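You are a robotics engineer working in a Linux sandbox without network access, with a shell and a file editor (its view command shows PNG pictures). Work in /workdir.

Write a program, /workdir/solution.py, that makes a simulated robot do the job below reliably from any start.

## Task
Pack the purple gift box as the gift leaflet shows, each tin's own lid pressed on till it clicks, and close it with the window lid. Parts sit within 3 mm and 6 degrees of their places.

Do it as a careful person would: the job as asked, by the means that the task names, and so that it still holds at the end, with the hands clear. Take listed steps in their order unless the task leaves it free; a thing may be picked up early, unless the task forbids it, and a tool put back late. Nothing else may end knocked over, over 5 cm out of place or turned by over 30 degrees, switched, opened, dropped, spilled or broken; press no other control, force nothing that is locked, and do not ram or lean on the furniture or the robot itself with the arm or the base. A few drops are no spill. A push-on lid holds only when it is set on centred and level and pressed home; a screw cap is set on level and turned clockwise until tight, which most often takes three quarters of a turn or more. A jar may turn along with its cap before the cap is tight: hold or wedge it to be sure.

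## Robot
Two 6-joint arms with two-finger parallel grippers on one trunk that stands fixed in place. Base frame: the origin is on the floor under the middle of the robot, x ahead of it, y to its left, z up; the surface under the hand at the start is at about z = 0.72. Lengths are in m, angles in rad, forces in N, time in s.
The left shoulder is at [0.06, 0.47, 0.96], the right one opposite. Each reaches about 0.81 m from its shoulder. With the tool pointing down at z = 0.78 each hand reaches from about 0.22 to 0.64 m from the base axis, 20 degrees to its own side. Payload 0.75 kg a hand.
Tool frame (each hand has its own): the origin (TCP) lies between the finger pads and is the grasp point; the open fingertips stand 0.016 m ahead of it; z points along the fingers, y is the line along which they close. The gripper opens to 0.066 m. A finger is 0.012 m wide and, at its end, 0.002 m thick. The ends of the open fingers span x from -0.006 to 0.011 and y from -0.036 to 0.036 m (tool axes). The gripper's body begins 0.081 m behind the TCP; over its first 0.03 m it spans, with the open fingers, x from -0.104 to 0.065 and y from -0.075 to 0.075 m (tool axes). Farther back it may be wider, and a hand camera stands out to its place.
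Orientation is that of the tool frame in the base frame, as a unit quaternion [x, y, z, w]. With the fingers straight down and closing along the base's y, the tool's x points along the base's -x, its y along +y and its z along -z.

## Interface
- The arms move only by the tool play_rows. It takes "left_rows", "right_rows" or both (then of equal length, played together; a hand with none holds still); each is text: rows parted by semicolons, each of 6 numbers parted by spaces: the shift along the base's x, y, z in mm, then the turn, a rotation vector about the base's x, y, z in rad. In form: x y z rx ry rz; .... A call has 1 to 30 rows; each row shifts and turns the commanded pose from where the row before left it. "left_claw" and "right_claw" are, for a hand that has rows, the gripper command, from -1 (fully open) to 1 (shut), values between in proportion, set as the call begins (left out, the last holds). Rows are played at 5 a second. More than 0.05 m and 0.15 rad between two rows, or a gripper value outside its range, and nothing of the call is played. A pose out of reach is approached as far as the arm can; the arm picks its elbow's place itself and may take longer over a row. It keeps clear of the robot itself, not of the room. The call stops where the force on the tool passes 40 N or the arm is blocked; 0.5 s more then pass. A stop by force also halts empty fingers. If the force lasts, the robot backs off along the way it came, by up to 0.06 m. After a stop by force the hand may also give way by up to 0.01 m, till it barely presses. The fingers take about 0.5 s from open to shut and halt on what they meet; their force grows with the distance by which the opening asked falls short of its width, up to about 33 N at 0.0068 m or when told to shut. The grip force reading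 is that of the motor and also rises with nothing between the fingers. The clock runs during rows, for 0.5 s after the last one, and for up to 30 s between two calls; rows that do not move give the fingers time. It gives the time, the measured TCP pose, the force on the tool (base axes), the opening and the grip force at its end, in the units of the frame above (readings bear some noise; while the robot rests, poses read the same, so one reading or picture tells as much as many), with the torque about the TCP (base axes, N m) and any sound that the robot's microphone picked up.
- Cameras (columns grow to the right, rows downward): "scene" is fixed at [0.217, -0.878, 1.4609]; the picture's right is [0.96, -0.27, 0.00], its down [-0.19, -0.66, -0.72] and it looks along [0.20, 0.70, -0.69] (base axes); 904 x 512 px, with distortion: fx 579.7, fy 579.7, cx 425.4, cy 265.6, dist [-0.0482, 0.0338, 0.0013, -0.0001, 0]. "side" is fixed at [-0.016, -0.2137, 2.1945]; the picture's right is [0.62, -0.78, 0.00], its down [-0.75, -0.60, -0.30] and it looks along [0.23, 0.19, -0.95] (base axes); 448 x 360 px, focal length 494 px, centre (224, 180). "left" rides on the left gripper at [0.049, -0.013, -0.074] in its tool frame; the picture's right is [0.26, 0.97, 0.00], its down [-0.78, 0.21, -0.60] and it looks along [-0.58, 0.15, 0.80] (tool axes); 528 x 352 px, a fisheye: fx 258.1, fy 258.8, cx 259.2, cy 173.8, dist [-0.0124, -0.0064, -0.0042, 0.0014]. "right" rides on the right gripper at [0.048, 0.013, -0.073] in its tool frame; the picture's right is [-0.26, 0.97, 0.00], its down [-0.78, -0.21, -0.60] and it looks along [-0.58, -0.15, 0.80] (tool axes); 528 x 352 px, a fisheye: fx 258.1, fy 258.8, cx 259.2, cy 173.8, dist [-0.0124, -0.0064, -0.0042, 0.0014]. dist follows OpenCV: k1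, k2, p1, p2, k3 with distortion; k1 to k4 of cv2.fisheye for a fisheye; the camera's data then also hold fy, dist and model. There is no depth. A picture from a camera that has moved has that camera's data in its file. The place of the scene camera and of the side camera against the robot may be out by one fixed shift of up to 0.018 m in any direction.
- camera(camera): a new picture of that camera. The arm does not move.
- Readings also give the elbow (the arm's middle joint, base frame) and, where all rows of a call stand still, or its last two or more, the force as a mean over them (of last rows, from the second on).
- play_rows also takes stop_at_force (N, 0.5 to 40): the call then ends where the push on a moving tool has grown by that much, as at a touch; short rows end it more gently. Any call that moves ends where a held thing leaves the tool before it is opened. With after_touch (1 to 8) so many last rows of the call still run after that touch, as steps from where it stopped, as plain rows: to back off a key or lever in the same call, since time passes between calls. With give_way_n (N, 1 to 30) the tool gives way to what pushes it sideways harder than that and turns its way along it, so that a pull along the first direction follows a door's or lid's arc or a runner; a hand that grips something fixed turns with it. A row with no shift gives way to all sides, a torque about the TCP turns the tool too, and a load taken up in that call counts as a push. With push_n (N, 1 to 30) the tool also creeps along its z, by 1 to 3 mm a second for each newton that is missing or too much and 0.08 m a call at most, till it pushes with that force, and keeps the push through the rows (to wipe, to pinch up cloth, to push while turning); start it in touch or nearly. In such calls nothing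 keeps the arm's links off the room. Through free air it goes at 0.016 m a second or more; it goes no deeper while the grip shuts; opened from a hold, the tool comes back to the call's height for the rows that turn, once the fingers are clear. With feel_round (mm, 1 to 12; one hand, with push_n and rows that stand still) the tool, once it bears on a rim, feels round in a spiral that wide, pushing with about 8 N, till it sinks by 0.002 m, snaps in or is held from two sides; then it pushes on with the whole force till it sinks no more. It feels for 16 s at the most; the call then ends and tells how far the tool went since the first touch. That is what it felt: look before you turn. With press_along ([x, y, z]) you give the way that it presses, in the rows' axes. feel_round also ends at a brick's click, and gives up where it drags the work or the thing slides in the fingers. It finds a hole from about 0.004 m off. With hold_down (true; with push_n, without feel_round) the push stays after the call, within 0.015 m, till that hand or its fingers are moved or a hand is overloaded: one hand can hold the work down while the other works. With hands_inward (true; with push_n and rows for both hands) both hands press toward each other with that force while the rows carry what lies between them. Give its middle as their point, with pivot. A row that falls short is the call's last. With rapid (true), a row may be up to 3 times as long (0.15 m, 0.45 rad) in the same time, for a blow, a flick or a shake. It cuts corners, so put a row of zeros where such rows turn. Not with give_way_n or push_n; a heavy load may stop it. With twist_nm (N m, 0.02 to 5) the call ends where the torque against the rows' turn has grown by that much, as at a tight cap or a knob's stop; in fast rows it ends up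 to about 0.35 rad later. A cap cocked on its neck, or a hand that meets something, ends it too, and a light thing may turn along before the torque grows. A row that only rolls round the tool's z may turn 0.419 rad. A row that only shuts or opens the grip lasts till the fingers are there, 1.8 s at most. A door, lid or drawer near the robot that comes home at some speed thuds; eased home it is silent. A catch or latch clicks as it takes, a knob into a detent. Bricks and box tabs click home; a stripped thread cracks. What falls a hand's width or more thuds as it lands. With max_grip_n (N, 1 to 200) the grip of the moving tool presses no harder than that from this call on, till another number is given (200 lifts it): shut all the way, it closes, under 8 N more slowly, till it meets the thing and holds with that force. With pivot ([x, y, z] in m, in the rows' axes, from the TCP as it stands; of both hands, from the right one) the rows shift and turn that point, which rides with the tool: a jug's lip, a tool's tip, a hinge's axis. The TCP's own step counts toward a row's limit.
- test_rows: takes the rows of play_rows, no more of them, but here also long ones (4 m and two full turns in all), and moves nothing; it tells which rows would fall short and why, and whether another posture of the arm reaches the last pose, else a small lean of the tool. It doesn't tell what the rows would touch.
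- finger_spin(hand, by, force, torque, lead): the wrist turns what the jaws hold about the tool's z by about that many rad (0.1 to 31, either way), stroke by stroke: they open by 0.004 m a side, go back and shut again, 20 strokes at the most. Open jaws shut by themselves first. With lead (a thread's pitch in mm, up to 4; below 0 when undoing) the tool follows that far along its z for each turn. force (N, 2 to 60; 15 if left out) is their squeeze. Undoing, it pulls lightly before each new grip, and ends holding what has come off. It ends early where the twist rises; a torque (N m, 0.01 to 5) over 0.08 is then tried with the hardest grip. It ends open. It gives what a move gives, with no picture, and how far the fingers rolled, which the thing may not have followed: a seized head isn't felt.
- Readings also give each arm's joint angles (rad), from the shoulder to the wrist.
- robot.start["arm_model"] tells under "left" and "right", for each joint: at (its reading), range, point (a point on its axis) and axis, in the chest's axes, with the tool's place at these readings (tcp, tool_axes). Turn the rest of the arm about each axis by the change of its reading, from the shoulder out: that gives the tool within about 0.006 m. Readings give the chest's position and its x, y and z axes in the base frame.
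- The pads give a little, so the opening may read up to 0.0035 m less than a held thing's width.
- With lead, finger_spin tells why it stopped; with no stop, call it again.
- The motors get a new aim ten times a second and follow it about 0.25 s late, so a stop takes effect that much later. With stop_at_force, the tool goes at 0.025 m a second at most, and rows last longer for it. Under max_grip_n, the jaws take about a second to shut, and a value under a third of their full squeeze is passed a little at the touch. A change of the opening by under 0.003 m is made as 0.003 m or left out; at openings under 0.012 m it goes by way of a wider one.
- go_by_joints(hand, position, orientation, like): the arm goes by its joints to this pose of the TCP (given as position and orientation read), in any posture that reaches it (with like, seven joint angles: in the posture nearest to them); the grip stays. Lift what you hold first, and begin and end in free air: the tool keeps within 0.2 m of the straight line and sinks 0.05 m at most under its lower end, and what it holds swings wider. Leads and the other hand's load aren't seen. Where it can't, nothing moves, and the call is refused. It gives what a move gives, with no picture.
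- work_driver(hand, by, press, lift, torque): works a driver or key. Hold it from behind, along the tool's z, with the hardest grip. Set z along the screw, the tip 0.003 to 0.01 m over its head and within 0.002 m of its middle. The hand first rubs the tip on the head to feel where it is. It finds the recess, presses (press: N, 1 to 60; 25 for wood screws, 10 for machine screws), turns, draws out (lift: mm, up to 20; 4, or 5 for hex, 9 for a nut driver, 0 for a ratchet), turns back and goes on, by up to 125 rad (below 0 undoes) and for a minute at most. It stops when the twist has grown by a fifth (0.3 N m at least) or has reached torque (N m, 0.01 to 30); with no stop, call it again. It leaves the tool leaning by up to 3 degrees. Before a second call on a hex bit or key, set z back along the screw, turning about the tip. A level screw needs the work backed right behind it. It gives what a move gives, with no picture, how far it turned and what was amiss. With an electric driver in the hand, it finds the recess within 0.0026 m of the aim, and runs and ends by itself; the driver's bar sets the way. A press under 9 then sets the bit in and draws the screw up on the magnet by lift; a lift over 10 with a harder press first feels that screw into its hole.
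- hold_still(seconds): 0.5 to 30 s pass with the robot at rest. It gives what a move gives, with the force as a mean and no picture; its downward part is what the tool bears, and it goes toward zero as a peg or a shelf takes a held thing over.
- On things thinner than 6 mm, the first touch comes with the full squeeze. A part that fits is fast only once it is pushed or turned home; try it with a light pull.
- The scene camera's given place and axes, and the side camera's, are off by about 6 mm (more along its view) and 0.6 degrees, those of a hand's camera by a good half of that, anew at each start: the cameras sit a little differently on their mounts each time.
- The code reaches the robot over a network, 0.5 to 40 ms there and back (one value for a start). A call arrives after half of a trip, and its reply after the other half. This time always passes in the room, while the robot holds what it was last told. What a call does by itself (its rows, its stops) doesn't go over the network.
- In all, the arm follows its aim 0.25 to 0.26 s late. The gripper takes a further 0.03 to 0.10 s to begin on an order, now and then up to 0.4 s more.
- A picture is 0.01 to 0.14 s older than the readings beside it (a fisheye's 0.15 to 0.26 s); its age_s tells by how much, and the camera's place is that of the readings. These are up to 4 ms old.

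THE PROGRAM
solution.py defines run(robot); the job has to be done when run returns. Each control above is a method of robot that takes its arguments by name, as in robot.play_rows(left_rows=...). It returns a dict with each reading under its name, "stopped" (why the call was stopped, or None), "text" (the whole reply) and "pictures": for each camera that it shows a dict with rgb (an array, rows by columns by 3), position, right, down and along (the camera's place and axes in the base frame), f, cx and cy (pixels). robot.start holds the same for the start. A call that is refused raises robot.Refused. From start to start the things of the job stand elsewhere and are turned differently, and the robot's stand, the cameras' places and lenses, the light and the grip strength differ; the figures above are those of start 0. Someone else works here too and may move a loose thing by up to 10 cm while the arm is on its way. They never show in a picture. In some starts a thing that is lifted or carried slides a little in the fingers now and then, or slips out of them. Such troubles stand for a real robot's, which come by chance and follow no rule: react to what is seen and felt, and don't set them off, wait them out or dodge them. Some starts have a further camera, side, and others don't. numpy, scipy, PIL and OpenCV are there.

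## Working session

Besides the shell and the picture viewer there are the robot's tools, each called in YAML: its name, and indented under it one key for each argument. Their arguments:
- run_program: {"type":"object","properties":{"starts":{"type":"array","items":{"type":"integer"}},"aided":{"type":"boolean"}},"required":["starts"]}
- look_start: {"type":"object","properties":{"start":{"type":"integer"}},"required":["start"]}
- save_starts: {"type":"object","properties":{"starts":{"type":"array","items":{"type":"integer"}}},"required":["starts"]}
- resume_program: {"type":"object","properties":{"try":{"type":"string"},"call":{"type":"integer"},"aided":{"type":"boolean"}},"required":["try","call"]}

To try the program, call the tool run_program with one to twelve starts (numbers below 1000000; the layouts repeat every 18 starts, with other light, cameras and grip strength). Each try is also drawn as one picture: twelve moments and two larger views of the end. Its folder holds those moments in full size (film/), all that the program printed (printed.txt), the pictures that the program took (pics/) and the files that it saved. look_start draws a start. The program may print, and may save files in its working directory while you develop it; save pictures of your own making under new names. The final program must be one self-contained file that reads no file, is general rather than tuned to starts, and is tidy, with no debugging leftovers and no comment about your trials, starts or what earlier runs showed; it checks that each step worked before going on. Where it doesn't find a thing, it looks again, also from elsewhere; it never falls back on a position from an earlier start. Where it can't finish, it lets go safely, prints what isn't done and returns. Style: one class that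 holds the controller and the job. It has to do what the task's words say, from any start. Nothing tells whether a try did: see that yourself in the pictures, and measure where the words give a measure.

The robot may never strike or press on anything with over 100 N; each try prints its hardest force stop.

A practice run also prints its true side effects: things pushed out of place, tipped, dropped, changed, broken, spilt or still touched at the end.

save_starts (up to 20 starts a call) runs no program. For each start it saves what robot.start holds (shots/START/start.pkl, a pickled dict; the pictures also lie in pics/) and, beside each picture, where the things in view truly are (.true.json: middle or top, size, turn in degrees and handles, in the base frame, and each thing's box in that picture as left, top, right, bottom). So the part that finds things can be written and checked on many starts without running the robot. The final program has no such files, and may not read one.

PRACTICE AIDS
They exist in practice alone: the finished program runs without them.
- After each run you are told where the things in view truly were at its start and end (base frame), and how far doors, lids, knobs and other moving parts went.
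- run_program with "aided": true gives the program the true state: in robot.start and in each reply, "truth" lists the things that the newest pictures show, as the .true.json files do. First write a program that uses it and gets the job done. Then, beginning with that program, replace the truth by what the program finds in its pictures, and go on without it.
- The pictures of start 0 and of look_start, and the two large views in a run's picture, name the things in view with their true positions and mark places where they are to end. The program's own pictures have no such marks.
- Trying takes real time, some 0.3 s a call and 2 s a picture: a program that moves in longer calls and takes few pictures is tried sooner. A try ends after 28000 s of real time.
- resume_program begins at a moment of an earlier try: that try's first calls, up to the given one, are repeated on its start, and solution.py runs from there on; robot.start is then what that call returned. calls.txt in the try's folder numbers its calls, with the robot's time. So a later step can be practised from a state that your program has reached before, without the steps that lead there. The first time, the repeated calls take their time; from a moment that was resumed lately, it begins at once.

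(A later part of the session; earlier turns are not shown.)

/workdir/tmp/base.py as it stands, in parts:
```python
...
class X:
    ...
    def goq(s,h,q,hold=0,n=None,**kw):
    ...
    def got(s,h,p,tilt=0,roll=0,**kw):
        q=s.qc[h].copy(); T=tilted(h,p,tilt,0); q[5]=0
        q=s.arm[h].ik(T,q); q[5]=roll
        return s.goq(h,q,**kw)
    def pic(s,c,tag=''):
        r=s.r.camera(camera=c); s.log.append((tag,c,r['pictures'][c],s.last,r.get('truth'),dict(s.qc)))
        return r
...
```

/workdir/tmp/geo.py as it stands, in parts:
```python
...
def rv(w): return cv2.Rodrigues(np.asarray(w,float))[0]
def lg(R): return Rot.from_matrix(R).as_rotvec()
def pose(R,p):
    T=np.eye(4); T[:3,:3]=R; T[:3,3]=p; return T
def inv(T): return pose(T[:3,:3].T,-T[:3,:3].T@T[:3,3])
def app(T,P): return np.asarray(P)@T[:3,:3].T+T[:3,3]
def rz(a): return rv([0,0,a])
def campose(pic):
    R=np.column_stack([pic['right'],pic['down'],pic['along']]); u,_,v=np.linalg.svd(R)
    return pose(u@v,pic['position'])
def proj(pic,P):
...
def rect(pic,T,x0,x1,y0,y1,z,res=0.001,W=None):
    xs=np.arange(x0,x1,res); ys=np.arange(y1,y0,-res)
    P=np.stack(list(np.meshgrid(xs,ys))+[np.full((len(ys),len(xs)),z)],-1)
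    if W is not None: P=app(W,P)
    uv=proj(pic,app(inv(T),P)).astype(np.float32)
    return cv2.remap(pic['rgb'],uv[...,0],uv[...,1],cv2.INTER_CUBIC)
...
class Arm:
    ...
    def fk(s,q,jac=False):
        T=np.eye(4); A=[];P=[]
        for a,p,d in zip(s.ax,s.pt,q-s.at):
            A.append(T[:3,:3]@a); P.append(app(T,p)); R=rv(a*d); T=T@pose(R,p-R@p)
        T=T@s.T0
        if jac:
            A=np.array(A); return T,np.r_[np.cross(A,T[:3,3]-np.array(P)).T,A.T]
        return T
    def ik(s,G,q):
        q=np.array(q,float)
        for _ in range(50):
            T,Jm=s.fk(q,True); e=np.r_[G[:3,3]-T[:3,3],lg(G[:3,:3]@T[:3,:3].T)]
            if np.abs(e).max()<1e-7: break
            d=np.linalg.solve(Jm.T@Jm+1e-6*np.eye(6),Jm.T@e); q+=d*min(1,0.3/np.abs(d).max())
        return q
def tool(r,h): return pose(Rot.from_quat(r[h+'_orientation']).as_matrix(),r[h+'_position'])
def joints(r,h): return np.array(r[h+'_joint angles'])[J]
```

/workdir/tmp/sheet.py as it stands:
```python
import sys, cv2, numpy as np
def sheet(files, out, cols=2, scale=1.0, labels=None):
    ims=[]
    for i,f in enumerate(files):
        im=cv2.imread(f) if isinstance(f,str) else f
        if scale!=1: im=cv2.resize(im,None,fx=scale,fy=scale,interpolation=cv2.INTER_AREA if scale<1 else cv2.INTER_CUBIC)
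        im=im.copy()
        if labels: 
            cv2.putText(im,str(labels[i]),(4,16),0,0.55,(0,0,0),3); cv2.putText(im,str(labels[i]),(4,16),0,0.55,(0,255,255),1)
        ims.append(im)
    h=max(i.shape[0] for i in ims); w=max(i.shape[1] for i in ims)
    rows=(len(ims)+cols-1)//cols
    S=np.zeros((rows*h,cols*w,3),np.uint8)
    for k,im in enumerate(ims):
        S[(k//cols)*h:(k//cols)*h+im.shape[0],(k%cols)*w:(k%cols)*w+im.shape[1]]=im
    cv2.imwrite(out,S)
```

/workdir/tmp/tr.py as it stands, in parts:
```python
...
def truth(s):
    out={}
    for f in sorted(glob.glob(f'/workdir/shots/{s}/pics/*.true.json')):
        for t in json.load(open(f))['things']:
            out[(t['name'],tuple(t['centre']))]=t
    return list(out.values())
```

```bash
cd /workdir/tmp; cat > fr.py <<'E'
import pickle,sys
from geo import *
from scipy.optimize import least_squares
np.set_printoptions(precision=1,suppress=True,linewidth=200)
for s in (1,2,13):
  M,L,MV=pickle.load(open(f'../runs/004_start{s}/log.pkl','rb'))
  for h in M:
    A=Arm(M[h]); D=[]; pq=A.at
    for hh,q,r in MV:
        if hh!=h: continue
        qr=A.ik(tool(r,h),joints(r,h))
        D.append((q,joints(r,h),joints(r,h)-pq)); pq=joints(r,h)
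    dq=np.array([d[2] for d in D]); sg=np.sign(dq)*(np.abs(dq)>0.006)
    def lag(x): return np.array([A.ik(pose(A.fk(q)[:3,:3]@rv(x[:3]),A.fk(q)[:3,3]+x[3:6]),q)-qr for q,qr,_ in D])
    def res(x): return np.r_[((lag(x)-sg*x[6:12]-x[12:18])*np.abs(sg)).ravel()*1000,x[12:18]*100]
    o=least_squares(res,np.zeros(18),loss='soft_l1',f_scale=3,max_nfev=8)
    R=res(o.x)[:-6].reshape(-1,6)
    print(s,h,'dR',o.x[:3]*1000,'dp',o.x[3:6]*1000,'half',o.x[6:12]*1000,'mid',o.x[12:]*1000,'rms',np.sqrt((R**2).sum(0)/np.abs(sg).sum(0)),'start',lg(A.T0[:3,:3].T@rv([0,np.pi,0]))*1000,A.T0[:3,3]*1000)
    if s==1 and h=='right':
        for l,d,(q,_,_) in list(zip(lag(o.x),dq,D))[:30]: print('   ',np.round(d*1000).astype(int),np.round(l*1000).astype(int),q[[1,2,5]]*10)
E
python3 fr.py
```

```text
1 left dR [0. 0. 0.] dp [-0. -0.  0.] half [  2.9  18.1   6.7 -12.5   0.6   2.4] mid [ -2.2 -26.9   3.4  -1.3 -23.4  -6.3] rms [ 5.3 16.1 22.2 17.6 25.1 14.9] start [  3.  -11.6  -1.7] [ 422.   420.1 1000.2]
1 right dR [0. 0. 0.] dp [ 0. -0.  0.] half [ 0.1 19.9  5.1  9.7  4.8  8. ] mid [ -4.9 -18.7  13.5  11.3 -25.1 -10.4] rms [ 7.7 12.1 21.1 27.5 24.1 20.8] start [-12.   -5.4   1.4] [286.5 -40.5 930.1]
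    [  -2  459 -508    0 -190   -1] [  0  10 -17   0   3  -1] [ 9.7  7.7 10.8]
    [ 7  0 21  5 -6  5] [  0  -4 -20   6  18  -5] [ 9.5  7.9 10.8]
    [ 5  0  0 -8 16 -3] [  3 -22 -25  -1  20  -2] [ 9.3  7.8 10.8]
    [  0 -10 -14  -4   2  16] [ -1 -32 -19   4  10   2] [ 9.1  7.7 11. ]
    [-204 -103  335    4 -423   10] [ -6 -26 -14   3   7  -2] [ 8.2 11.1 11.1]
    [-30 -82   4   3 447  17] [ -1 -22 -26   0  16   1] [ 7.4 11.  11.3]
    [-112  -17   85   26 -340 -870] [  5 -31   1 -26  -8  14] [ 7.1 12.2  2.7]
    [ 179  164 -464  -17  490  551] [  2  18 -31  -9  18   8] [9.3 7.2 8.2]
    [ -4   8  25   3 -22  12] [ -1  25 -30  -2  15   7] [9.4 7.5 8.3]
    [ -7  26 -27  28  -2  -8] [ -2  21 -35  -3  16  -4] [9.6 7.2 8.1]
    [ -5   0   2 -23 -31  -2] [ -1  22 -28  -9  14   1] [9.6 7.2 8.1]
    [  49  -33  264  -14 -276  132] [  3 -21 -24  -3  16   5] [8.9 9.9 9.5]
    [  -37  -289   377    32  -215 -1778] [  8 -42  32 -35 -47  31] [ 5.8 14.3 -8.1]
    [ 91   1 -33  -7 269 557] [ 11   7   3 -28 -12  30] [ 6.3 13.6 -2.5]
    [-243  348 -590   -2   99 -459] [  4  -8  24 -26 -40   9] [ 9.6  7.9 -7.3]
    [-10   5  -9  21   4  -4] [  4  -9  27 -22 -43  13] [ 9.6  7.9 -7.3]
    [-13   9 -24  21  38 -21] [  6  -7  20 -23 -35  11] [ 9.8  7.6 -7.5]
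    [-38   8  71 -24 -31   0] [  7   1  26 -29 -42  20] [ 9.9  8.3 -7.4]
    [ 166 -232  456  -16 -238 -268] [  8 -43  29 -28 -48  16] [  7.2  12.9 -10.1]
    [ 140  121 -386  -18  201 1703] [  5   9 -15 -10   6  12] [8.9 8.6 6.8]
    [-91 -89 133 -13 138 445] [ -5 -25 -15   3  18  -1] [ 7.7 10.  11.2]
    [  77    1   75  -23  -72 1684] [ -8  -5  29  26 -39 -14] [ 7.9 11.2 27.9]
    [-16   6 -58   2  23   2] [-10  -7  23  24 -35 -20] [ 7.9 10.5 27.8]
    [-7  1 16 15 56  0] [-13  -2  28  29 -32 -17] [ 8.  10.7 27.9]
    [-9  0  0  4  0  2] [-12  -5  26  28 -33 -16] [ 7.9 10.7 27.9]
    [  56   93 -180  -21 -103  188] [ -6 -11  33  26 -57 -16] [ 8.8  9.  29.8]
    [  12 -265  386    0   21  -45] [-10 -41  33  26 -41 -24] [ 5.9 12.8 29.2]
    [  19   40   35   -4 -176 -114] [-10   5  18  30 -39 -25] [ 6.7 13.  28.1]
    [ -36   83 -137    0   -4 -506] [-11   8  -3  30 -15 -26] [ 7.6 11.4 23. ]
    [  8   0  32  49 -15   7] [-11 -19  20  42 -32 -27] [ 7.3 12.  23.1]
2 left dR [  0.  -12.6  -1.2] dp [-1.2  2.4  3.6] half [ 1.8 20.   6.7  1.2  1.5 -5.8] mid [ -0.3 -19.7   2.7  -8.  -17.3  -0.5] rms [ 3.4 15.8 17.1 13.3 10.5 11.9] start [ 7.7 -7.5  0.1] [344.  238.3 996. ]
2 right dR [ 0.  0. -0.] dp [-0.  0.  0.] half [ 0.6 17.7  4.  -1.7 -0.7  0. ] mid [ -3.3  -3.1  -4.4  -3.7 -10.9  -2.9] rms [ 8.5  9.2 22.5 24.6 22.1 20.7] start [-14.   -6.5   0.7] [ 287.2  -37.4 1013.3]
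13 left dR [0. 0. 0.] dp [-0.  0. -0.] half [  4.8  14.5   0.4 -13.4  15.2   0.1] mid [ -0.5 -16.2   8.1   0.7 -20.7  -4.6] rms [ 6.1 12.7 21.8 21.4 25.2 18.1] start [  3.  -13.5   0.8] [ 406.3  374.  1002.5]
13 right dR [ 0. -0. -0.] dp [-0. -0. -0.] half [ 1.5 13.1  5.3 -9.8 -3.1  0.1] mid [ -4.2  -6.8   6.9   7.5 -29.7  -1.3] rms [ 7.8 12.1 20.9 30.6 22.  25.6] start [-12.9  -7.8   1. ] [350.5 -48.2 979.3]
```

```bash
cd /workdir/tmp; cat > fr.py <<'E'
import pickle,sys
from geo import *
np.set_printoptions(precision=1,suppress=True,linewidth=200)
for s in (1,2,13):
  M,L,MV=pickle.load(open(f'../runs/004_start{s}/log.pkl','rb'))
  for h in M:
    A=Arm(M[h]); D=[]; pq=A.at; X=[];Y=[];W=[]
    for hh,q,r in MV:
        if hh!=h: continue
        qr=joints(r,h); dq=qr-pq; pq=qr
        T,Jm=A.fk(q,True); Ji=np.linalg.inv(Jm); sg=np.sign(dq)*(np.abs(dq)>0.006)
        X.append(np.c_[-Ji[:,3:]@T[:3,:3],-Ji[:,:3],np.diag(sg),np.eye(6)]); Y.append(q-qr); W.append(np.abs(sg)); D.append((dq,q))
    X=np.array(X);Y=np.array(Y);W=np.array(W)
    Xw=np.r_[(X*W[...,None]).reshape(-1,18),np.eye(18)[12:]*0.1,np.eye(18)[3:6]*3]; x=np.linalg.lstsq(Xw,np.r_[(Y*W).ravel(),np.zeros(9)],rcond=None)[0]
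    R=(Y-X@x)*W*1000
    print(s,h,'dR',x[:3]*1000,'dp',x[3:6]*1000,'half',x[6:12]*1000,'mid',x[12:]*1000,'rms',np.sqrt((R**2).sum(0)/W.sum(0)),'start',lg(A.T0[:3,:3].T@rv([0,np.pi,0]))*1000)
    if s==1 and h=='right':
        for l,(d,q) in list(zip(Y-X[:,:,:6]@x[:6],D))[:34]: print('   ',np.round(d*1000).astype(int),np.round(l*1000).astype(int),q[[1,2,5]]*10)
E
python3 fr.py
```

```text
1 left dR [  5.1 -18.5   2.8] dp [-0.6  0.3  5.2] half [ 2.  18.   6.5  1.2  3.6  4.5] mid [  0.9 -29.9  -0.1  -0.2  -5.2  -1.8] rms [1.4 7.1 6.6 3.  4.5 4.1] start [  3.  -11.6  -1.7]
1 right dR [-20.  -11.7  -4.7] dp [-1.5  3.1  6.5] half [ 1.5 19.1  5.1  2.1  5.3  4. ] mid [  4.3 -21.3  -1.2   0.2  -9.5  -0.4] rms [1.5 5.2 6.1 2.7 4.3 3. ] start [-12.   -5.4   1.4]
    [  -2  459 -508    0 -190   -1] [  5 -10   5  -2 -21   0] [ 9.7  7.7 10.8]
    [ 7  0 21  5 -6  5] [  5 -24   0   4  -6  -4] [ 9.5  7.9 10.8]
    [ 5  0  0 -8 16 -3] [  8 -41  -6  -3  -3  -1] [ 9.3  7.8 10.8]
    [  0 -10 -14  -4   2  16] [  4 -50  -2   1 -13   3] [ 9.1  7.7 11. ]
    [-204 -103  335    4 -423   10] [  1 -43   3  -3 -16   3] [ 8.2 11.1 11.1]
    [-30 -82   4   3 447  17] [  6 -42 -11  -3  -3   4] [ 7.4 11.  11.3]
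    [-112  -17   85   26 -340 -870] [  5 -46  10  -5 -19  -4] [ 7.1 12.2  2.7]
    [ 179  164 -464  -17  490  551] [ 6 -4 -9 -4 -6  6] [9.3 7.2 8.2]
    [ -4   8  25   3 -22  12] [ 2  2 -5  2 -9  5] [9.4 7.5 8.3]
    [ -7  26 -27  28  -2  -8] [ 2 -3 -8  2 -9 -6] [9.6 7.2 8.1]
    [ -5   0   2 -23 -31  -2] [  2  -1  -2  -4 -11  -2] [9.6 7.2 8.1]
    [  49  -33  264  -14 -276  132] [  8 -41  -5  -2  -7   4] [8.9 9.9 9.5]
    [  -37  -289   377    32  -215 -1778] [  5 -44  10  -1 -17  -1] [ 5.8 14.3 -8.1]
    [ 91   1 -33  -7 269 557] [ 8 -1 -7 -2 -1 10] [ 6.3 13.6 -2.5]
    [-243  348 -590   -2   99 -459] [ 2 -4 -7  0 -9 -8] [ 9.6  7.9 -7.3]
    [-10   5  -9  21   4  -4] [  1  -5  -3   4 -12  -3] [ 9.6  7.9 -7.3]
    [-13   9 -24  21  38 -21] [  4  -1 -12   2  -3  -3] [ 9.8  7.6 -7.5]
    [-38   8  71 -24 -31   0] [  5   1   2  -3 -14   4] [ 9.9  8.3 -7.4]
    [ 166 -232  456  -16 -238 -268] [  6 -42   2  -1 -11  -7] [  7.2  12.9 -10.1]
    [ 140  121 -386  -18  201 1703] [  7  -9   0  -2 -13   6] [8.9 8.6 6.8]
    [-91 -89 133 -13 138 445] [  2 -44   0   1  -1   1] [ 7.7 10.  11.2]
    [  77    1   75  -23  -72 1684] [  5  -3   4   0 -11   5] [ 7.9 11.2 27.9]
    [-16   6 -58   2  23   2] [ 4 -4 -5 -2 -6 -2] [ 7.9 10.5 27.8]
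    [-7  1 16 15 56  0] [ 1  0  1  5 -3  0] [ 8.  10.7 27.9]
    [-9  0  0  4  0  2] [ 1 -3 -1  4 -4  1] [ 7.9 10.7 27.9]
    [  56   93 -180  -21 -103  188] [  7  -1  -9  -1 -16   3] [ 8.8  9.  29.8]
    [  12 -265  386    0   21  -45] [  5 -37   3   1  -8  -5] [ 5.9 12.8 29.2]
    [  19   40   35   -4 -176 -114] [  5   5  -6   0 -11   0] [ 6.7 13.  28.1]
    [ -36   83 -137    0   -4 -506] [  3   1 -13   1  -6  -2] [ 7.6 11.4 23. ]
    [  8   0  32  49 -15   7] [  3 -26   9  11 -22  -1] [ 7.3 12.  23.1]
    [-10   0 -21  63 -35   0] [  3 -25  -9   1 -17  -3] [ 7.3 11.6 23. ]
    [  4   0  -9 -16  -9 -15] [  7 -41  -8   0 -12  -5] [ 7.1 11.5 22.9]
    [   5   90 -122  -87  241  654] [  6   1 -14  -4   2   5] [ 8.4 10.5 29.6]
    [ -67 -325  679  -23 -580 -503] [  6 -34   4  -6 -19   2] [ 4.9 17.2 24.2]
2 left dR [ 10.3 -11.3   4.2] dp [-1.1 -1.6  3.9] half [ 2.3 18.2  5.8  2.2  3.3  2. ] mid [  3.5 -22.8  -4.9   0.2  -6.2  -0.3] rms [1.6 4.9 6.  2.7 4.3 3.1] start [ 7.7 -7.5  0.1]
2 right dR [-21.5  -9.   -3.2] dp [-1.6  0.5  6.7] half [ 2.3 19.9  6.7  1.   2.9  2.8] mid [  2.  -22.4   2.2   0.5 -14.1  -0.5] rms [1.6 5.1 6.6 2.5 4.5 3.7] start [-14.   -6.5   0.7]
13 left dR [  6.9 -17.8   3.5] dp [ 0.8 -0.6  3.9] half [ 3.4 19.1  8.2  0.6  4.5  2.3] mid [  0.5 -23.4  -4.7   0.   -6.1  -1.1] rms [1.7 5.1 5.6 2.9 4.2 3.4] start [  3.  -13.5   0.8]
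13 right dR [-19.2 -13.4   0.8] dp [1.3 1.7 6.4] half [ 2.  19.1  7.1  1.   4.   2.8] mid [  0.3 -14.7  -7.   -0.2 -11.5   1.2] rms [1.5 4.6 7.3 2.8 4.7 4. ] start [-12.9  -7.8   1. ]
```

```bash
cd /workdir/tmp; cat > rect1.py <<'E'
import pickle
from geo import *
from sheet import sheet
ims=[]
for s,c in((0,'right'),(2,'right')):
    d=pickle.load(open(f'../shots/{s}/start.pkl','rb')); p=d['pictures'][c]
    from tr import truth
    b=truth(s)[0]; W=pose(rz(np.radians(b['yaw'])),[b['centre'][0],b['centre'][1],0])
    ims.append(rect(p,campose(p),-.14,.14,-.12,.12,0.735,0.0005,W)[...,::-1])
M,L,MV=pickle.load(open('../runs/004_start2/log.pkl','rb'))
for i in (0,20,46,60):
    t,c,p,r,tr,qc=L[i]
    ims.append(rect(p,campose(p),-.14,.14,-.12,.12,0.735,0.0005,W)[...,::-1])
sheet(ims,'a.png',3)
E
python3 rect1.py
```

```text
(no output)
```

View /workdir/tmp/a.png

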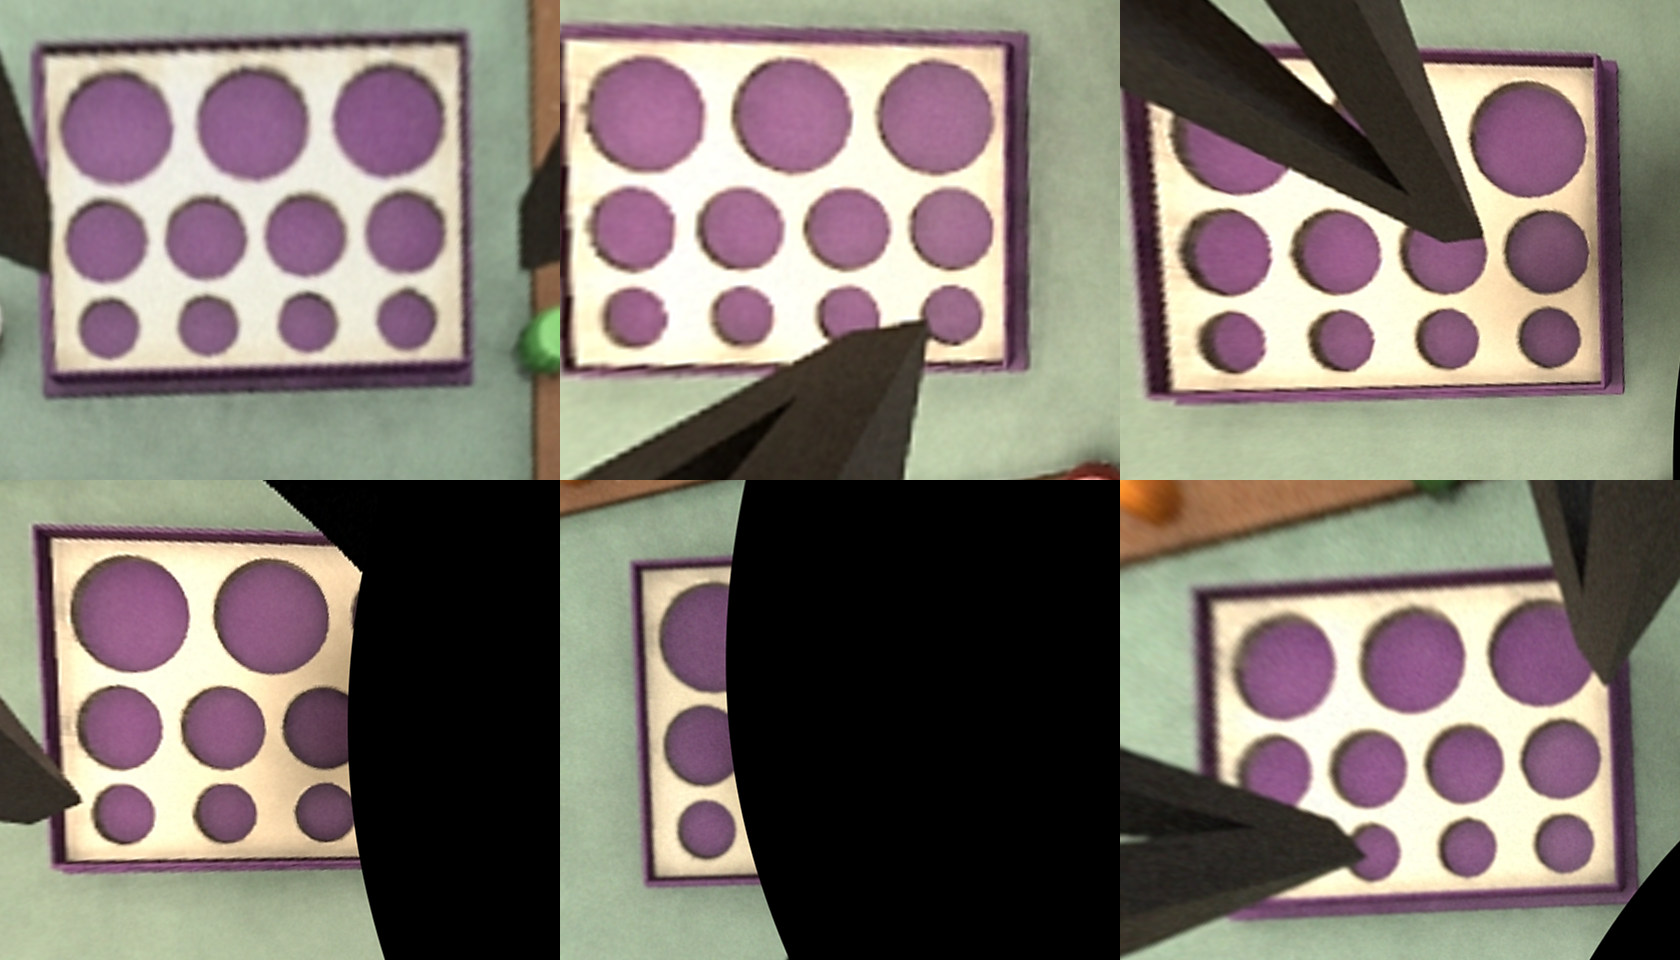

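```bash
cd /workdir/tmp; cat > boxfit.py <<'E'
import pickle
from geo import *
from scipy.ndimage import map_coordinates
G0=np.array([0.071,0.045,0.029, 0.026,0.078,-0.012,0.0215, 0.026,0.078,-0.056,0.016])
def pockets(g):
    return np.array([[x,g[1],g[2]] for x in(-g[0],0,g[0])]+[[x,g[5],g[6]] for x in(-g[4],-g[3],g[3],g[4])]+[[x,g[9],g[10]] for x in(-g[8],-g[7],g[7],g[8])])
def model(g,n=32):
    a=np.arange(n)*2*np.pi/n; d=np.c_[np.cos(a),np.sin(a),0*a]
    P=np.concatenate([np.array([x,y,0])+r*d for x,y,r in pockets(g)]); N=np.tile(d,(11,1))
    return P,N
def classes(rgb):
    f=cv2.GaussianBlur(rgb.astype(np.float32),(0,0),0.8)+4
    r,g,b=f[...,0],f[...,1],f[...,2]
    purple=(r>1.2*g)&(b>1.15*g)&(b>0.7*r)
    cream=(g>110)&(r>0.93*g)&(r<1.25*g)&(b>0.62*g)
    return purple,cream
def search(pic,T,W,g,span=0.04):
    purple,cream=classes(pic['rgb']); m=dict(pic,rgb=cream.astype(np.float32)-purple)
    res=0.002; best=None
    xs=np.arange(-.106,.106,res); ys=np.arange(.082,-.082,-res); X,Y=np.meshgrid(xs,ys)
    t=np.where((abs(X)<0.104)&(abs(Y)<0.079),1.,0)
    for x,y,r in pockets(g): t[np.hypot(X-x,Y-y)<r]=-1
    for dz in (-0.012,0,0.012):
      for a in (-0.08,-0.04,0,0.04,0.08):
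        W2=W@pose(rz(a),[0,0,dz])
        im=rect(m,T,-.106-span,.106+span,-.082-span,.082+span,0,res,W2)
        c=cv2.matchTemplate(im,t.astype(np.float32),cv2.TM_CCORR); i,j=np.unravel_index(c.argmax(),c.shape)
        if best is None or c.max()>best[0]: best=(c.max(),W2@pose(np.eye(3),[j*res-span,span-i*res,0]))
    return best
def edges(pic,gray,purple,C,P,N,rng):
    u=proj(pic,app(C,P)); tg=np.cross(N,[0,0,1]); t=proj(pic,app(C,P+tg*1e-4))-u; o=proj(pic,app(C,P+N*1e-4))-u
    n=np.c_[t[:,1],-t[:,0]]; n/=np.linalg.norm(n,axis=1)[:,None]; n*=np.sign((n*o).sum(1))[:,None]
    s=np.arange(-rng-2,rng+2.01,0.5); U=u[:,None]+s[None,:,None]*n[:,None]
    v=map_coordinates(gray,[U[...,1],U[...,0]],order=1,cval=np.nan)
    gr=(v[:,4:]-v[:,:-4]); s=s[2:-2]; ok=np.isfinite(gr).all(1); gr=np.nan_to_num(gr)
    k=gr[:,1:-1].argmax(1)+1; i=np.arange(len(k)); a,b,c=gr[i,k-1],gr[i,k],gr[i,k+1]
    off=s[k]+0.5*np.clip(0.5*(a-c)/np.minimum(a-2*b+c,-1e-6),-1,1)
    E=u+off[:,None]*n
    ui=proj(pic,app(C,P-N*0.007)); pin=map_coordinates(purple.astype(np.float32),[ui[:,1],ui[:,0]],order=1)
    ok&=(b>18)&(pin>0.5)
    return E,n,ok
def fit(pic,C,g):
    gray=cv2.GaussianBlur(pic['rgb'][...,1].astype(np.float32),(0,0),0.6); purple,cream=classes(pic['rgb']); P,N=model(g)
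    for rng in (9,7,5,3,2,2):
        E,n,ok=edges(pic,gray,purple,C,P,N,rng)
        if ok.sum()<20: return None
        for it in range(4):
            f=lambda x:((proj(pic,app(pose(rv(x[3:]),x[:3])@C,P[ok]))-E[ok])*n[ok]).sum(1)
            r=f(np.zeros(6)); Jm=np.array([(f(e*1e-5)-r)/1e-5 for e in np.eye(6)]).T
            w=1/(1+(r/(rng/4))**2); H=Jm.T@(Jm*w[:,None])
            x=-np.linalg.solve(H+np.diag([1e4]*3+[400]*3),Jm.T@(w*r)); C=pose(rv(x[3:]),x[:3])@C
    idx=np.where(ok)[0][np.abs(r)<1.0]
    return C,idx,E[idx],n[idx],np.sqrt(np.mean(r[np.abs(r)<1]**2)),H
if __name__=='__main__':
    out=[]
    for s in (1,2,13):
        M,L,MV=pickle.load(open(f'../runs/004_start{s}/log.pkl','rb'))
        for i,(t,c,p,r,tr,qc) in enumerate(L):
            b=[t for t in tr if 'box' in t['name']]
            if not b: continue
            b=b[0]; W=pose(rz(np.radians(b['yaw'])),[b['centre'][0],b['centre'][1],0.729]); T=campose(p)
            sc,W2=search(p,T,W,G0)
            o=fit(p,inv(T)@W2,G0)
            if o and len(o[1])>110: out.append(dict(s=s,i=i,h=c,pic={k:v for k,v in p.items()},r={k:v for k,v in r.items() if k!='truth'},W=W,C=o[0],idx=o[1],E=o[2],n=o[3],rms=o[4],M=M[c],tag=t))
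        print(s,len(out),np.mean([o['rms'] for o in out]))
    g=G0.copy()
    for it in range(4):
        A=[];B=[]
        for o in out:
            def f(x): 
                P,_=model(g+x[6:]); return ((proj(o['pic'],app(pose(rv(x[3:6]),x[:3])@o['C'],P[o['idx']]))-o['E'])*o['n']).sum(1)
            r=f(np.zeros(17)); Jm=np.array([(f(e*1e-5)-r)/1e-5 for e in np.eye(17)]).T
            Q,_=np.linalg.qr(Jm[:,:6]); A.append(Jm[:,6:]-Q@(Q.T@Jm[:,6:])); B.append(r-Q@(Q.T@r))
        A=np.concatenate(A);B=np.concatenate(B); A[:,[4,5]]=0
        g=g-np.linalg.lstsq(A,B,rcond=1e-9)[0]
        for o in out:
            q=fit(o['pic'],o['C'],g); o.update(C=q[0],idx=q[1],E=q[2],n=q[3],rms=q[4],H=q[5])
        print(np.round(g*1000,2),np.mean([o['rms'] for o in out]))
    pickle.dump((g,out),open('pnp.pkl','wb'))
E
time python3 boxfit.py
```

```text
1 83 0.375493173947125
2 166 0.378933003270784
13 245 0.3764333921915398
[ 70.45  45.08  29.26  26.01  78.   -12.    21.57  26.02  78.02 -56.79
  15.92] 0.24511475992677875
[ 70.37  45.09  29.3   26.02  78.   -12.    21.58  26.02  78.02 -56.83
  15.92] 0.24243793781085146
[ 70.37  45.09  29.3   26.01  78.   -12.    21.58  26.02  78.02 -56.83
  15.92] 0.2424356630977848
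[ 70.37  45.09  29.3   26.01  78.   -12.    21.58  26.02  78.02 -56.83
  15.92] 0.24243598324236074
real	0m29.942s
user	0m28.224s
sys	0m0.873s
```

```bash
cd /workdir/tmp; cat > kin.py <<'E'
import pickle
from geo import *
from scipy.optimize import least_squares
np.set_printoptions(precision=1,suppress=True,linewidth=220)
g,out=pickle.load(open('pnp.pkl','rb'))
for s in (1,2,13):
  _,_,MV=pickle.load(open(f'../runs/004_start{s}/log.pkl','rb'))
  for h in ('right','left'):
    D=[o for o in out if o['s']==s and o['h']==h]; A=Arm(D[0]['M'])
    st=np.zeros(6); pq=A.at; dirs={}
    for hh,q,r in MV:
        if hh==h:
            dq=joints(r,h)-pq; pq=joints(r,h); st=np.clip(st+dq/0.005,-1,1); dirs[r['clock']]=st.copy()
    for o in D:
        o['T']=campose(o['pic']); o['q']=A.ik(tool(o['r'],h),joints(o['r'],h)); o['F'],o['J']=A.fk(o['q'],True); o['X']=inv(o['F'])@o['T']; o['dir']=dirs[o['r']['clock']]
    def res(x,mode):
        R=[]
        for o in D:
            q=o['q']; dq=x[:6].copy(); Jz=o['J'][2]
            if mode>=1: dq+=x[17:23]*Jz
            if mode>=2: dq+=x[23:29]*o['dir']
            if mode>=3: dq+=x[29:35]*np.tanh(Jz/0.01)
            T=A.fk(q+dq)@o['X']@pose(rv(x[6:9]),x[9:12])
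            W=o['W']@pose(rz(x[12]),x[13:16]); C=o['C'].copy(); C[:3,3]*=1+x[16]
            Tm=W@inv(C); tip=inv(o['X'])[:3,3]
            R.append(np.r_[(app(Tm,tip)-app(T,tip))*1000,lg(Tm[:3,:3]@T[:3,:3].T)*200])
        return np.array(R)
    for mode in (0,1,2,3):
        pr=np.r_[[20]*6,[200]*3,[300]*3,200,1500,1500,100,10,[10]*6,[30]*6,[30]*6]
        o=least_squares(lambda x:np.r_[res(x,mode).ravel(),x*pr],np.zeros(35),loss='soft_l1',x_scale=0.01,max_nfev=12); x=o.x
        print(s,h,mode,'rms',np.sqrt((res(x,mode)**2).mean(0)),'off',x[:6]*1000,'mnt',x[6:12]*1000,'box',x[12:16]*1000,'sc %.4f'%x[16],['',x[17:23]*1000,x[23:29]*1000,x[29:35]*1000][mode])
E
time python3 kin.py
```

```text
1 right 0 rms [4.7 0.4 0.6 1.4 1.7 0.9] off [-14.2   3.8   5.4  32.4   8.5  13.5] mnt [ 2.4 -7.8  9.9  1.6 -2.2 -5.3] box [ 5.6 -1.3 -1.9 -5.3] sc -0.0067 
1 right 1 rms [4.7 0.4 0.6 1.4 1.7 0.9] off [-14.2   3.4   5.   32.3   8.2  13.6] mnt [ 2.5 -7.8  9.9  1.6 -2.1 -5.3] box [ 5.7 -1.2 -1.9 -5.4] sc -0.0067 [-0.  -1.3 -1.5  0.  -0.2 -0. ]
1 right 2 rms [4.6 0.5 0.5 1.5 1.6 0.9] off [-14.1   3.5   5.1  32.1   8.3  13.7] mnt [ 2.7 -7.8 10.1  1.6 -2.1 -5.3] box [ 5.6 -1.1 -1.9 -5.7] sc -0.0057 [ 0.7 -0.5  0.  -1.4 -0.2  0.1]
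1 right 3 rms [4.7 0.5 0.4 1.  0.9 0.7] off [-22.2   1.    2.   52.3  11.1  10. ] mnt [-6.7 -0.3  7.9  1.1 -4.2 -3.1] box [-0.3 -1.2 -0.9 -4.3] sc -0.0149 [-0.  -1.  -2.   0.1 -2.3 -0. ]
1 left 0 rms [0.3 0.3 0.6 0.3 0.4 0.3] off [ 15.5   3.6  -6.2 -32.   -2.1  46.4] mnt [ 0.9 -0.  -2.2  0.2 -2.4 -2.3] box [-0.3  0.5 -0.3  3.3] sc -0.0213 
1 left 1 rms [0.3 0.3 0.6 0.3 0.4 0.3] off [ 16.3   2.   -5.6 -32.   -1.8  46. ] mnt [ 1.   0.3 -2.5  0.2 -2.4 -2.3] box [-1.   0.7 -0.7  3.5] sc -0.0214 [ 0.  -1.6  0.8  0.5 -0.   0. ]
1 left 2 rms [0.3 0.3 0.5 0.3 0.4 0.3] off [ 17.1   2.   -4.4 -32.1  -2.5  45.4] mnt [ 0.9  0.6 -2.9  0.2 -2.4 -2.2] box [-1.9  0.9 -1.   3.4] sc -0.0219 [-0.1 -0.2 -0.5 -0.3  0.2 -0.5]
1 left 3 rms [0.3 0.3 0.5 0.3 0.4 0.3] off [ 19.    1.5  -1.9 -31.   -2.3  27.3] mnt [  0.8  10.8 -16.9  -0.9  -2.5  -2.2] box [-3.7  1.8 -2.1  2.4] sc -0.0197 [ 0.  -1.5  1.9  1.   1.8  0. ]
2 right 0 rms [0.5 0.4 0.3 0.5 0.4 0.2] off [-21.2  -8.2   0.2  77.9 -11.2 -14.2] mnt [-4.3 10.8 -6.1  2.4 -0.8  1.1] box [-2.9  0.1 -5.5  4.3] sc -0.0159 
2 right 1 rms [0.5 0.4 0.3 0.4 0.4 0.2] off [-21.3  -6.4   0.2  78.1 -11.6 -14.2] mnt [-4.2 10.7 -6.2  2.4 -0.7  0.9] box [-3.   0.  -5.6  4.8] sc -0.0159 [ 0.   3.7  1.1 -0.3  0.8  0. ]
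2 right 2 rms [0.5 0.4 0.3 0.5 0.4 0.2] off [-21.   -6.5   0.2  78.2 -11.5 -14. ] mnt [-4.4 10.7 -6.1  2.4 -0.7  0.9] box [-3.1  0.1 -5.7  4.8] sc -0.0158 [-0.1  0.1  0.2 -0.2  0.3 -0.3]
2 right 3 rms [0.2 0.2 0.3 0.3 0.2 0.2] off [-30.1  -4.6   3.   79.3 -11.1 -21.3] mnt [-1.1 10.7 -7.3  2.2  0.2  0.2] box [-4.6 -3.4 -2.2  5.5] sc -0.0190 [-0.   4.6 -3.   0.1  3.1  0. ]
2 left 0 rms [0.3 0.3 0.3 0.5 0.4 0.2] off [  3.1  -5.7   1.   -0.2  -8.3 -41.2] mnt [-5.4  1.7  1.9 -0.2  2.2 -1.4] box [-2.  -0.3  0.1  5.7] sc -0.0218 
2 left 1 rms [0.3 0.3 0.3 0.5 0.4 0.2] off [  3.2 -15.    1.9  -0.3  -5.3 -39.9] mnt [-5.3  1.   2.7 -0.2  2.2 -1.4] box [-1.8 -0.1  0.   7.1] sc -0.0222 [ -0.  -12.3   3.8  -4.8  11.1   0.1]
2 left 2 rms [0.3 0.3 0.3 0.5 0.4 0.2] off [  3.2 -14.4  -0.4  -0.4  -2.9 -40.1] mnt [-5.4  1.5  2.  -0.2  2.2 -1.4] box [-1.3 -0.1  0.   8.2] sc -0.0231 [-0.   0.3 -0.1 -0.1 -0.5 -0.6]
2 left 3 rms [0.3 0.3 0.3 0.5 0.4 0.2] off [  3.2 -10.3  -0.1  -0.5  -2.9 -40.3] mnt [-5.4  1.6  1.9 -0.3  2.3 -1.4] box [-1.3 -0.1  0.   8.3] sc -0.0230 [ 0.   4.5  0.   0.3 -0.2  0.7]
13 right 0 rms [0.2 0.3 0.2 0.3 0.3 0.2] off [ 15.8   0.1  -3.4 -29.7  -6.6  -0.7] mnt [  1.1   2.8   2.1   0.3   0.2 -11. ] box [2.5 0.1 1.  3.4] sc -0.0189 
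13 right 1 rms [0.2 0.3 0.2 0.3 0.3 0.2] off [ 12.4  -0.5  -2.9 -29.6  -6.7  -1.2] mnt [  1.2   3.3   1.5   0.3   0.3 -11.1] box [ 0.4  0.8 -1.   3.5] sc -0.0187 [-0.  -0.4  0.4  0.1  0.8  0. ]
13 right 2 rms [0.2 0.3 0.2 0.3 0.3 0.2] off [ 10.8  -1.4  -1.7 -29.6  -7.   -1.3] mnt [  1.1   3.1   1.8   0.3   0.3 -11. ] box [-1.4  0.9 -2.   3.6] sc -0.0189 [-0.1 -0.1 -0.1 -0.1  0.  -0.2]
13 right 3 rms [0.2 0.3 0.2 0.3 0.3 0.2] off [ 16.1   0.4  -2.  -29.6  -5.6  -0.4] mnt [  1.1   2.4   2.3   0.3   0.4 -11.3] box [ 2.1 -0.   1.2  3.4] sc -0.0194 [ 0.  -0.4  2.   1.   1.5  0. ]
13 left 0 rms [0.3 0.3 0.3 0.5 0.3 0.2] off [-23.5   0.3   0.3  54.3   0.9  -9.9] mnt [-2.  -1.4  4.3  2.6  1.   5.2] box [ 1.7  2.  -1.3  1.6] sc -0.0207 
13 left 1 rms [0.3 0.3 0.3 0.5 0.3 0.2] off [-23.6  -0.8   0.4  54.3   1.   -9.9] mnt [-2.  -1.4  4.3  2.6  1.   5.2] box [ 1.7  2.  -1.3  1.6] sc -0.0207 [-0.  -1.4 -0.1  0.1  0.4  0. ]
13 left 2 rms [0.3 0.4 0.3 0.5 0.3 0.2] off [-23.1  -0.7   0.8  54.3   0.7  -9.7] mnt [-2.  -1.3  4.3  2.6  1.   5.2] box [ 1.5  1.7 -1.3  1.8] sc -0.0212 [-0.1 -0.  -0.2 -0.1  0.1  0.1]
13 left 3 rms [0.3 0.4 0.3 0.5 0.3 0.2] off [-23.2  -0.4   0.5  54.4   1.2  -9.7] mnt [-1.9 -1.1  4.4  2.6  1.   5.2] box [ 1.6  1.8 -1.2  1.7] sc -0.0211 [-0.   0.4 -0.5  1.2  0.4  0. ]
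real	1m4.849s
user	1m6.183s
sys	0m0.258s
```

```bash
cd /workdir/tmp
cat > maps.py <<'E'
import pickle
from geo import *
from sheet import sheet
ims=[]
for s in range(18):
    d=pickle.load(open(f'../shots/{s}/start.pkl','rb'))
    A=[rect(d['pictures'][c],campose(d['pictures'][c]),0.15,0.9,-.62,.62,0.75,0.0028).astype(float) for c in('side','scene')]
    im=np.where((A[0].max(2)<70)[...,None]&(A[1].max(2)>A[0].max(2))[...,None],A[1],A[0]).astype(np.uint8)[...,::-1].copy()
    for y in(.47,-.47):
        for r,c in((0.6,(255,255,0)),(0.68,(0,255,255))):
            cv2.circle(im,(int((0.06-0.15)/.0028),int((.62-y)/.0028)),int(r/.0028),c,1)
    ims.append(im)
sheet(ims,'a.png',6,1,list(range(18)))
E
python3 maps.py
```

```text
(no output)
```

View /workdir/tmp/a.png

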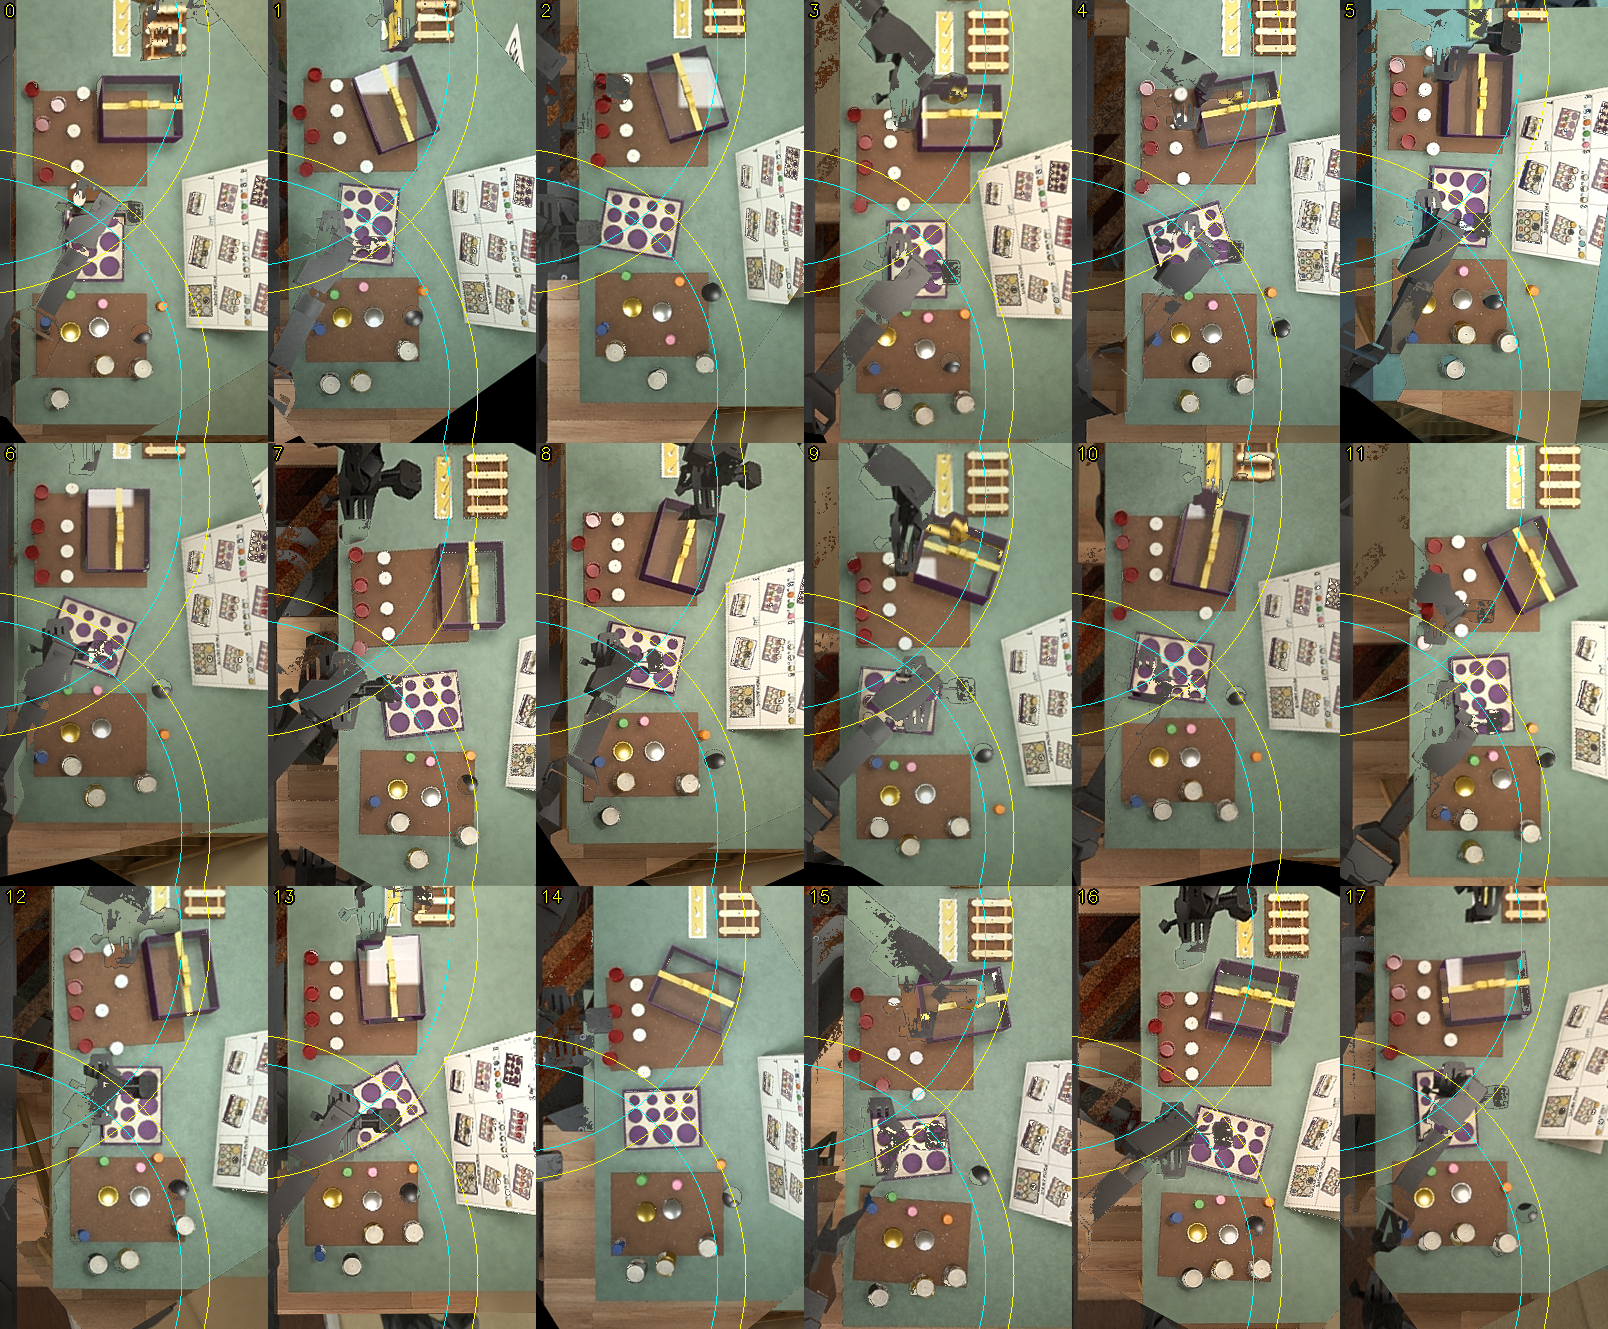

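```bash
cd /workdir; cat tmp/base.py > solution.py; cat >> solution.py <<'E'
def run(robot):
    np.set_printoptions(precision=1,suppress=True,linewidth=200)
    x=X(robot); h='right'; A=x.arm[h]
    x.got(h,[0.48,-0.12,0.80],0.1,0.5,hold=2)
    for j,st,n in ((0,0.001,12),(1,0.004,14),(2,0.002,14),(3,0.002,8),(4,0.002,10)):
        for sg in (1,-1):
            out=[]
            for i in range(n):
                p0=tool(x.last,h)[:3,3]; Jm=A.fk(x.qc[h],True)[1][:3,j]
                x.goq(h,x.qc[h]+np.eye(6)[j]*st*sg,hold=0)
                d=tool(x.last,h)[:3,3]-p0
                out.append(d@Jm/(Jm@Jm)*1000)
            print(j,st*sg*1000,'lever %.2f'%np.linalg.norm(Jm),np.array(out),x.last[h+'_force'])
    p0=tool(x.last,h)[:3,3]
    robot.hold_still(seconds=5); x.goq(h,x.qc[h]); print((tool(x.last,h)[:3,3]-p0)*1000)
E
```

```text
(no output)
```

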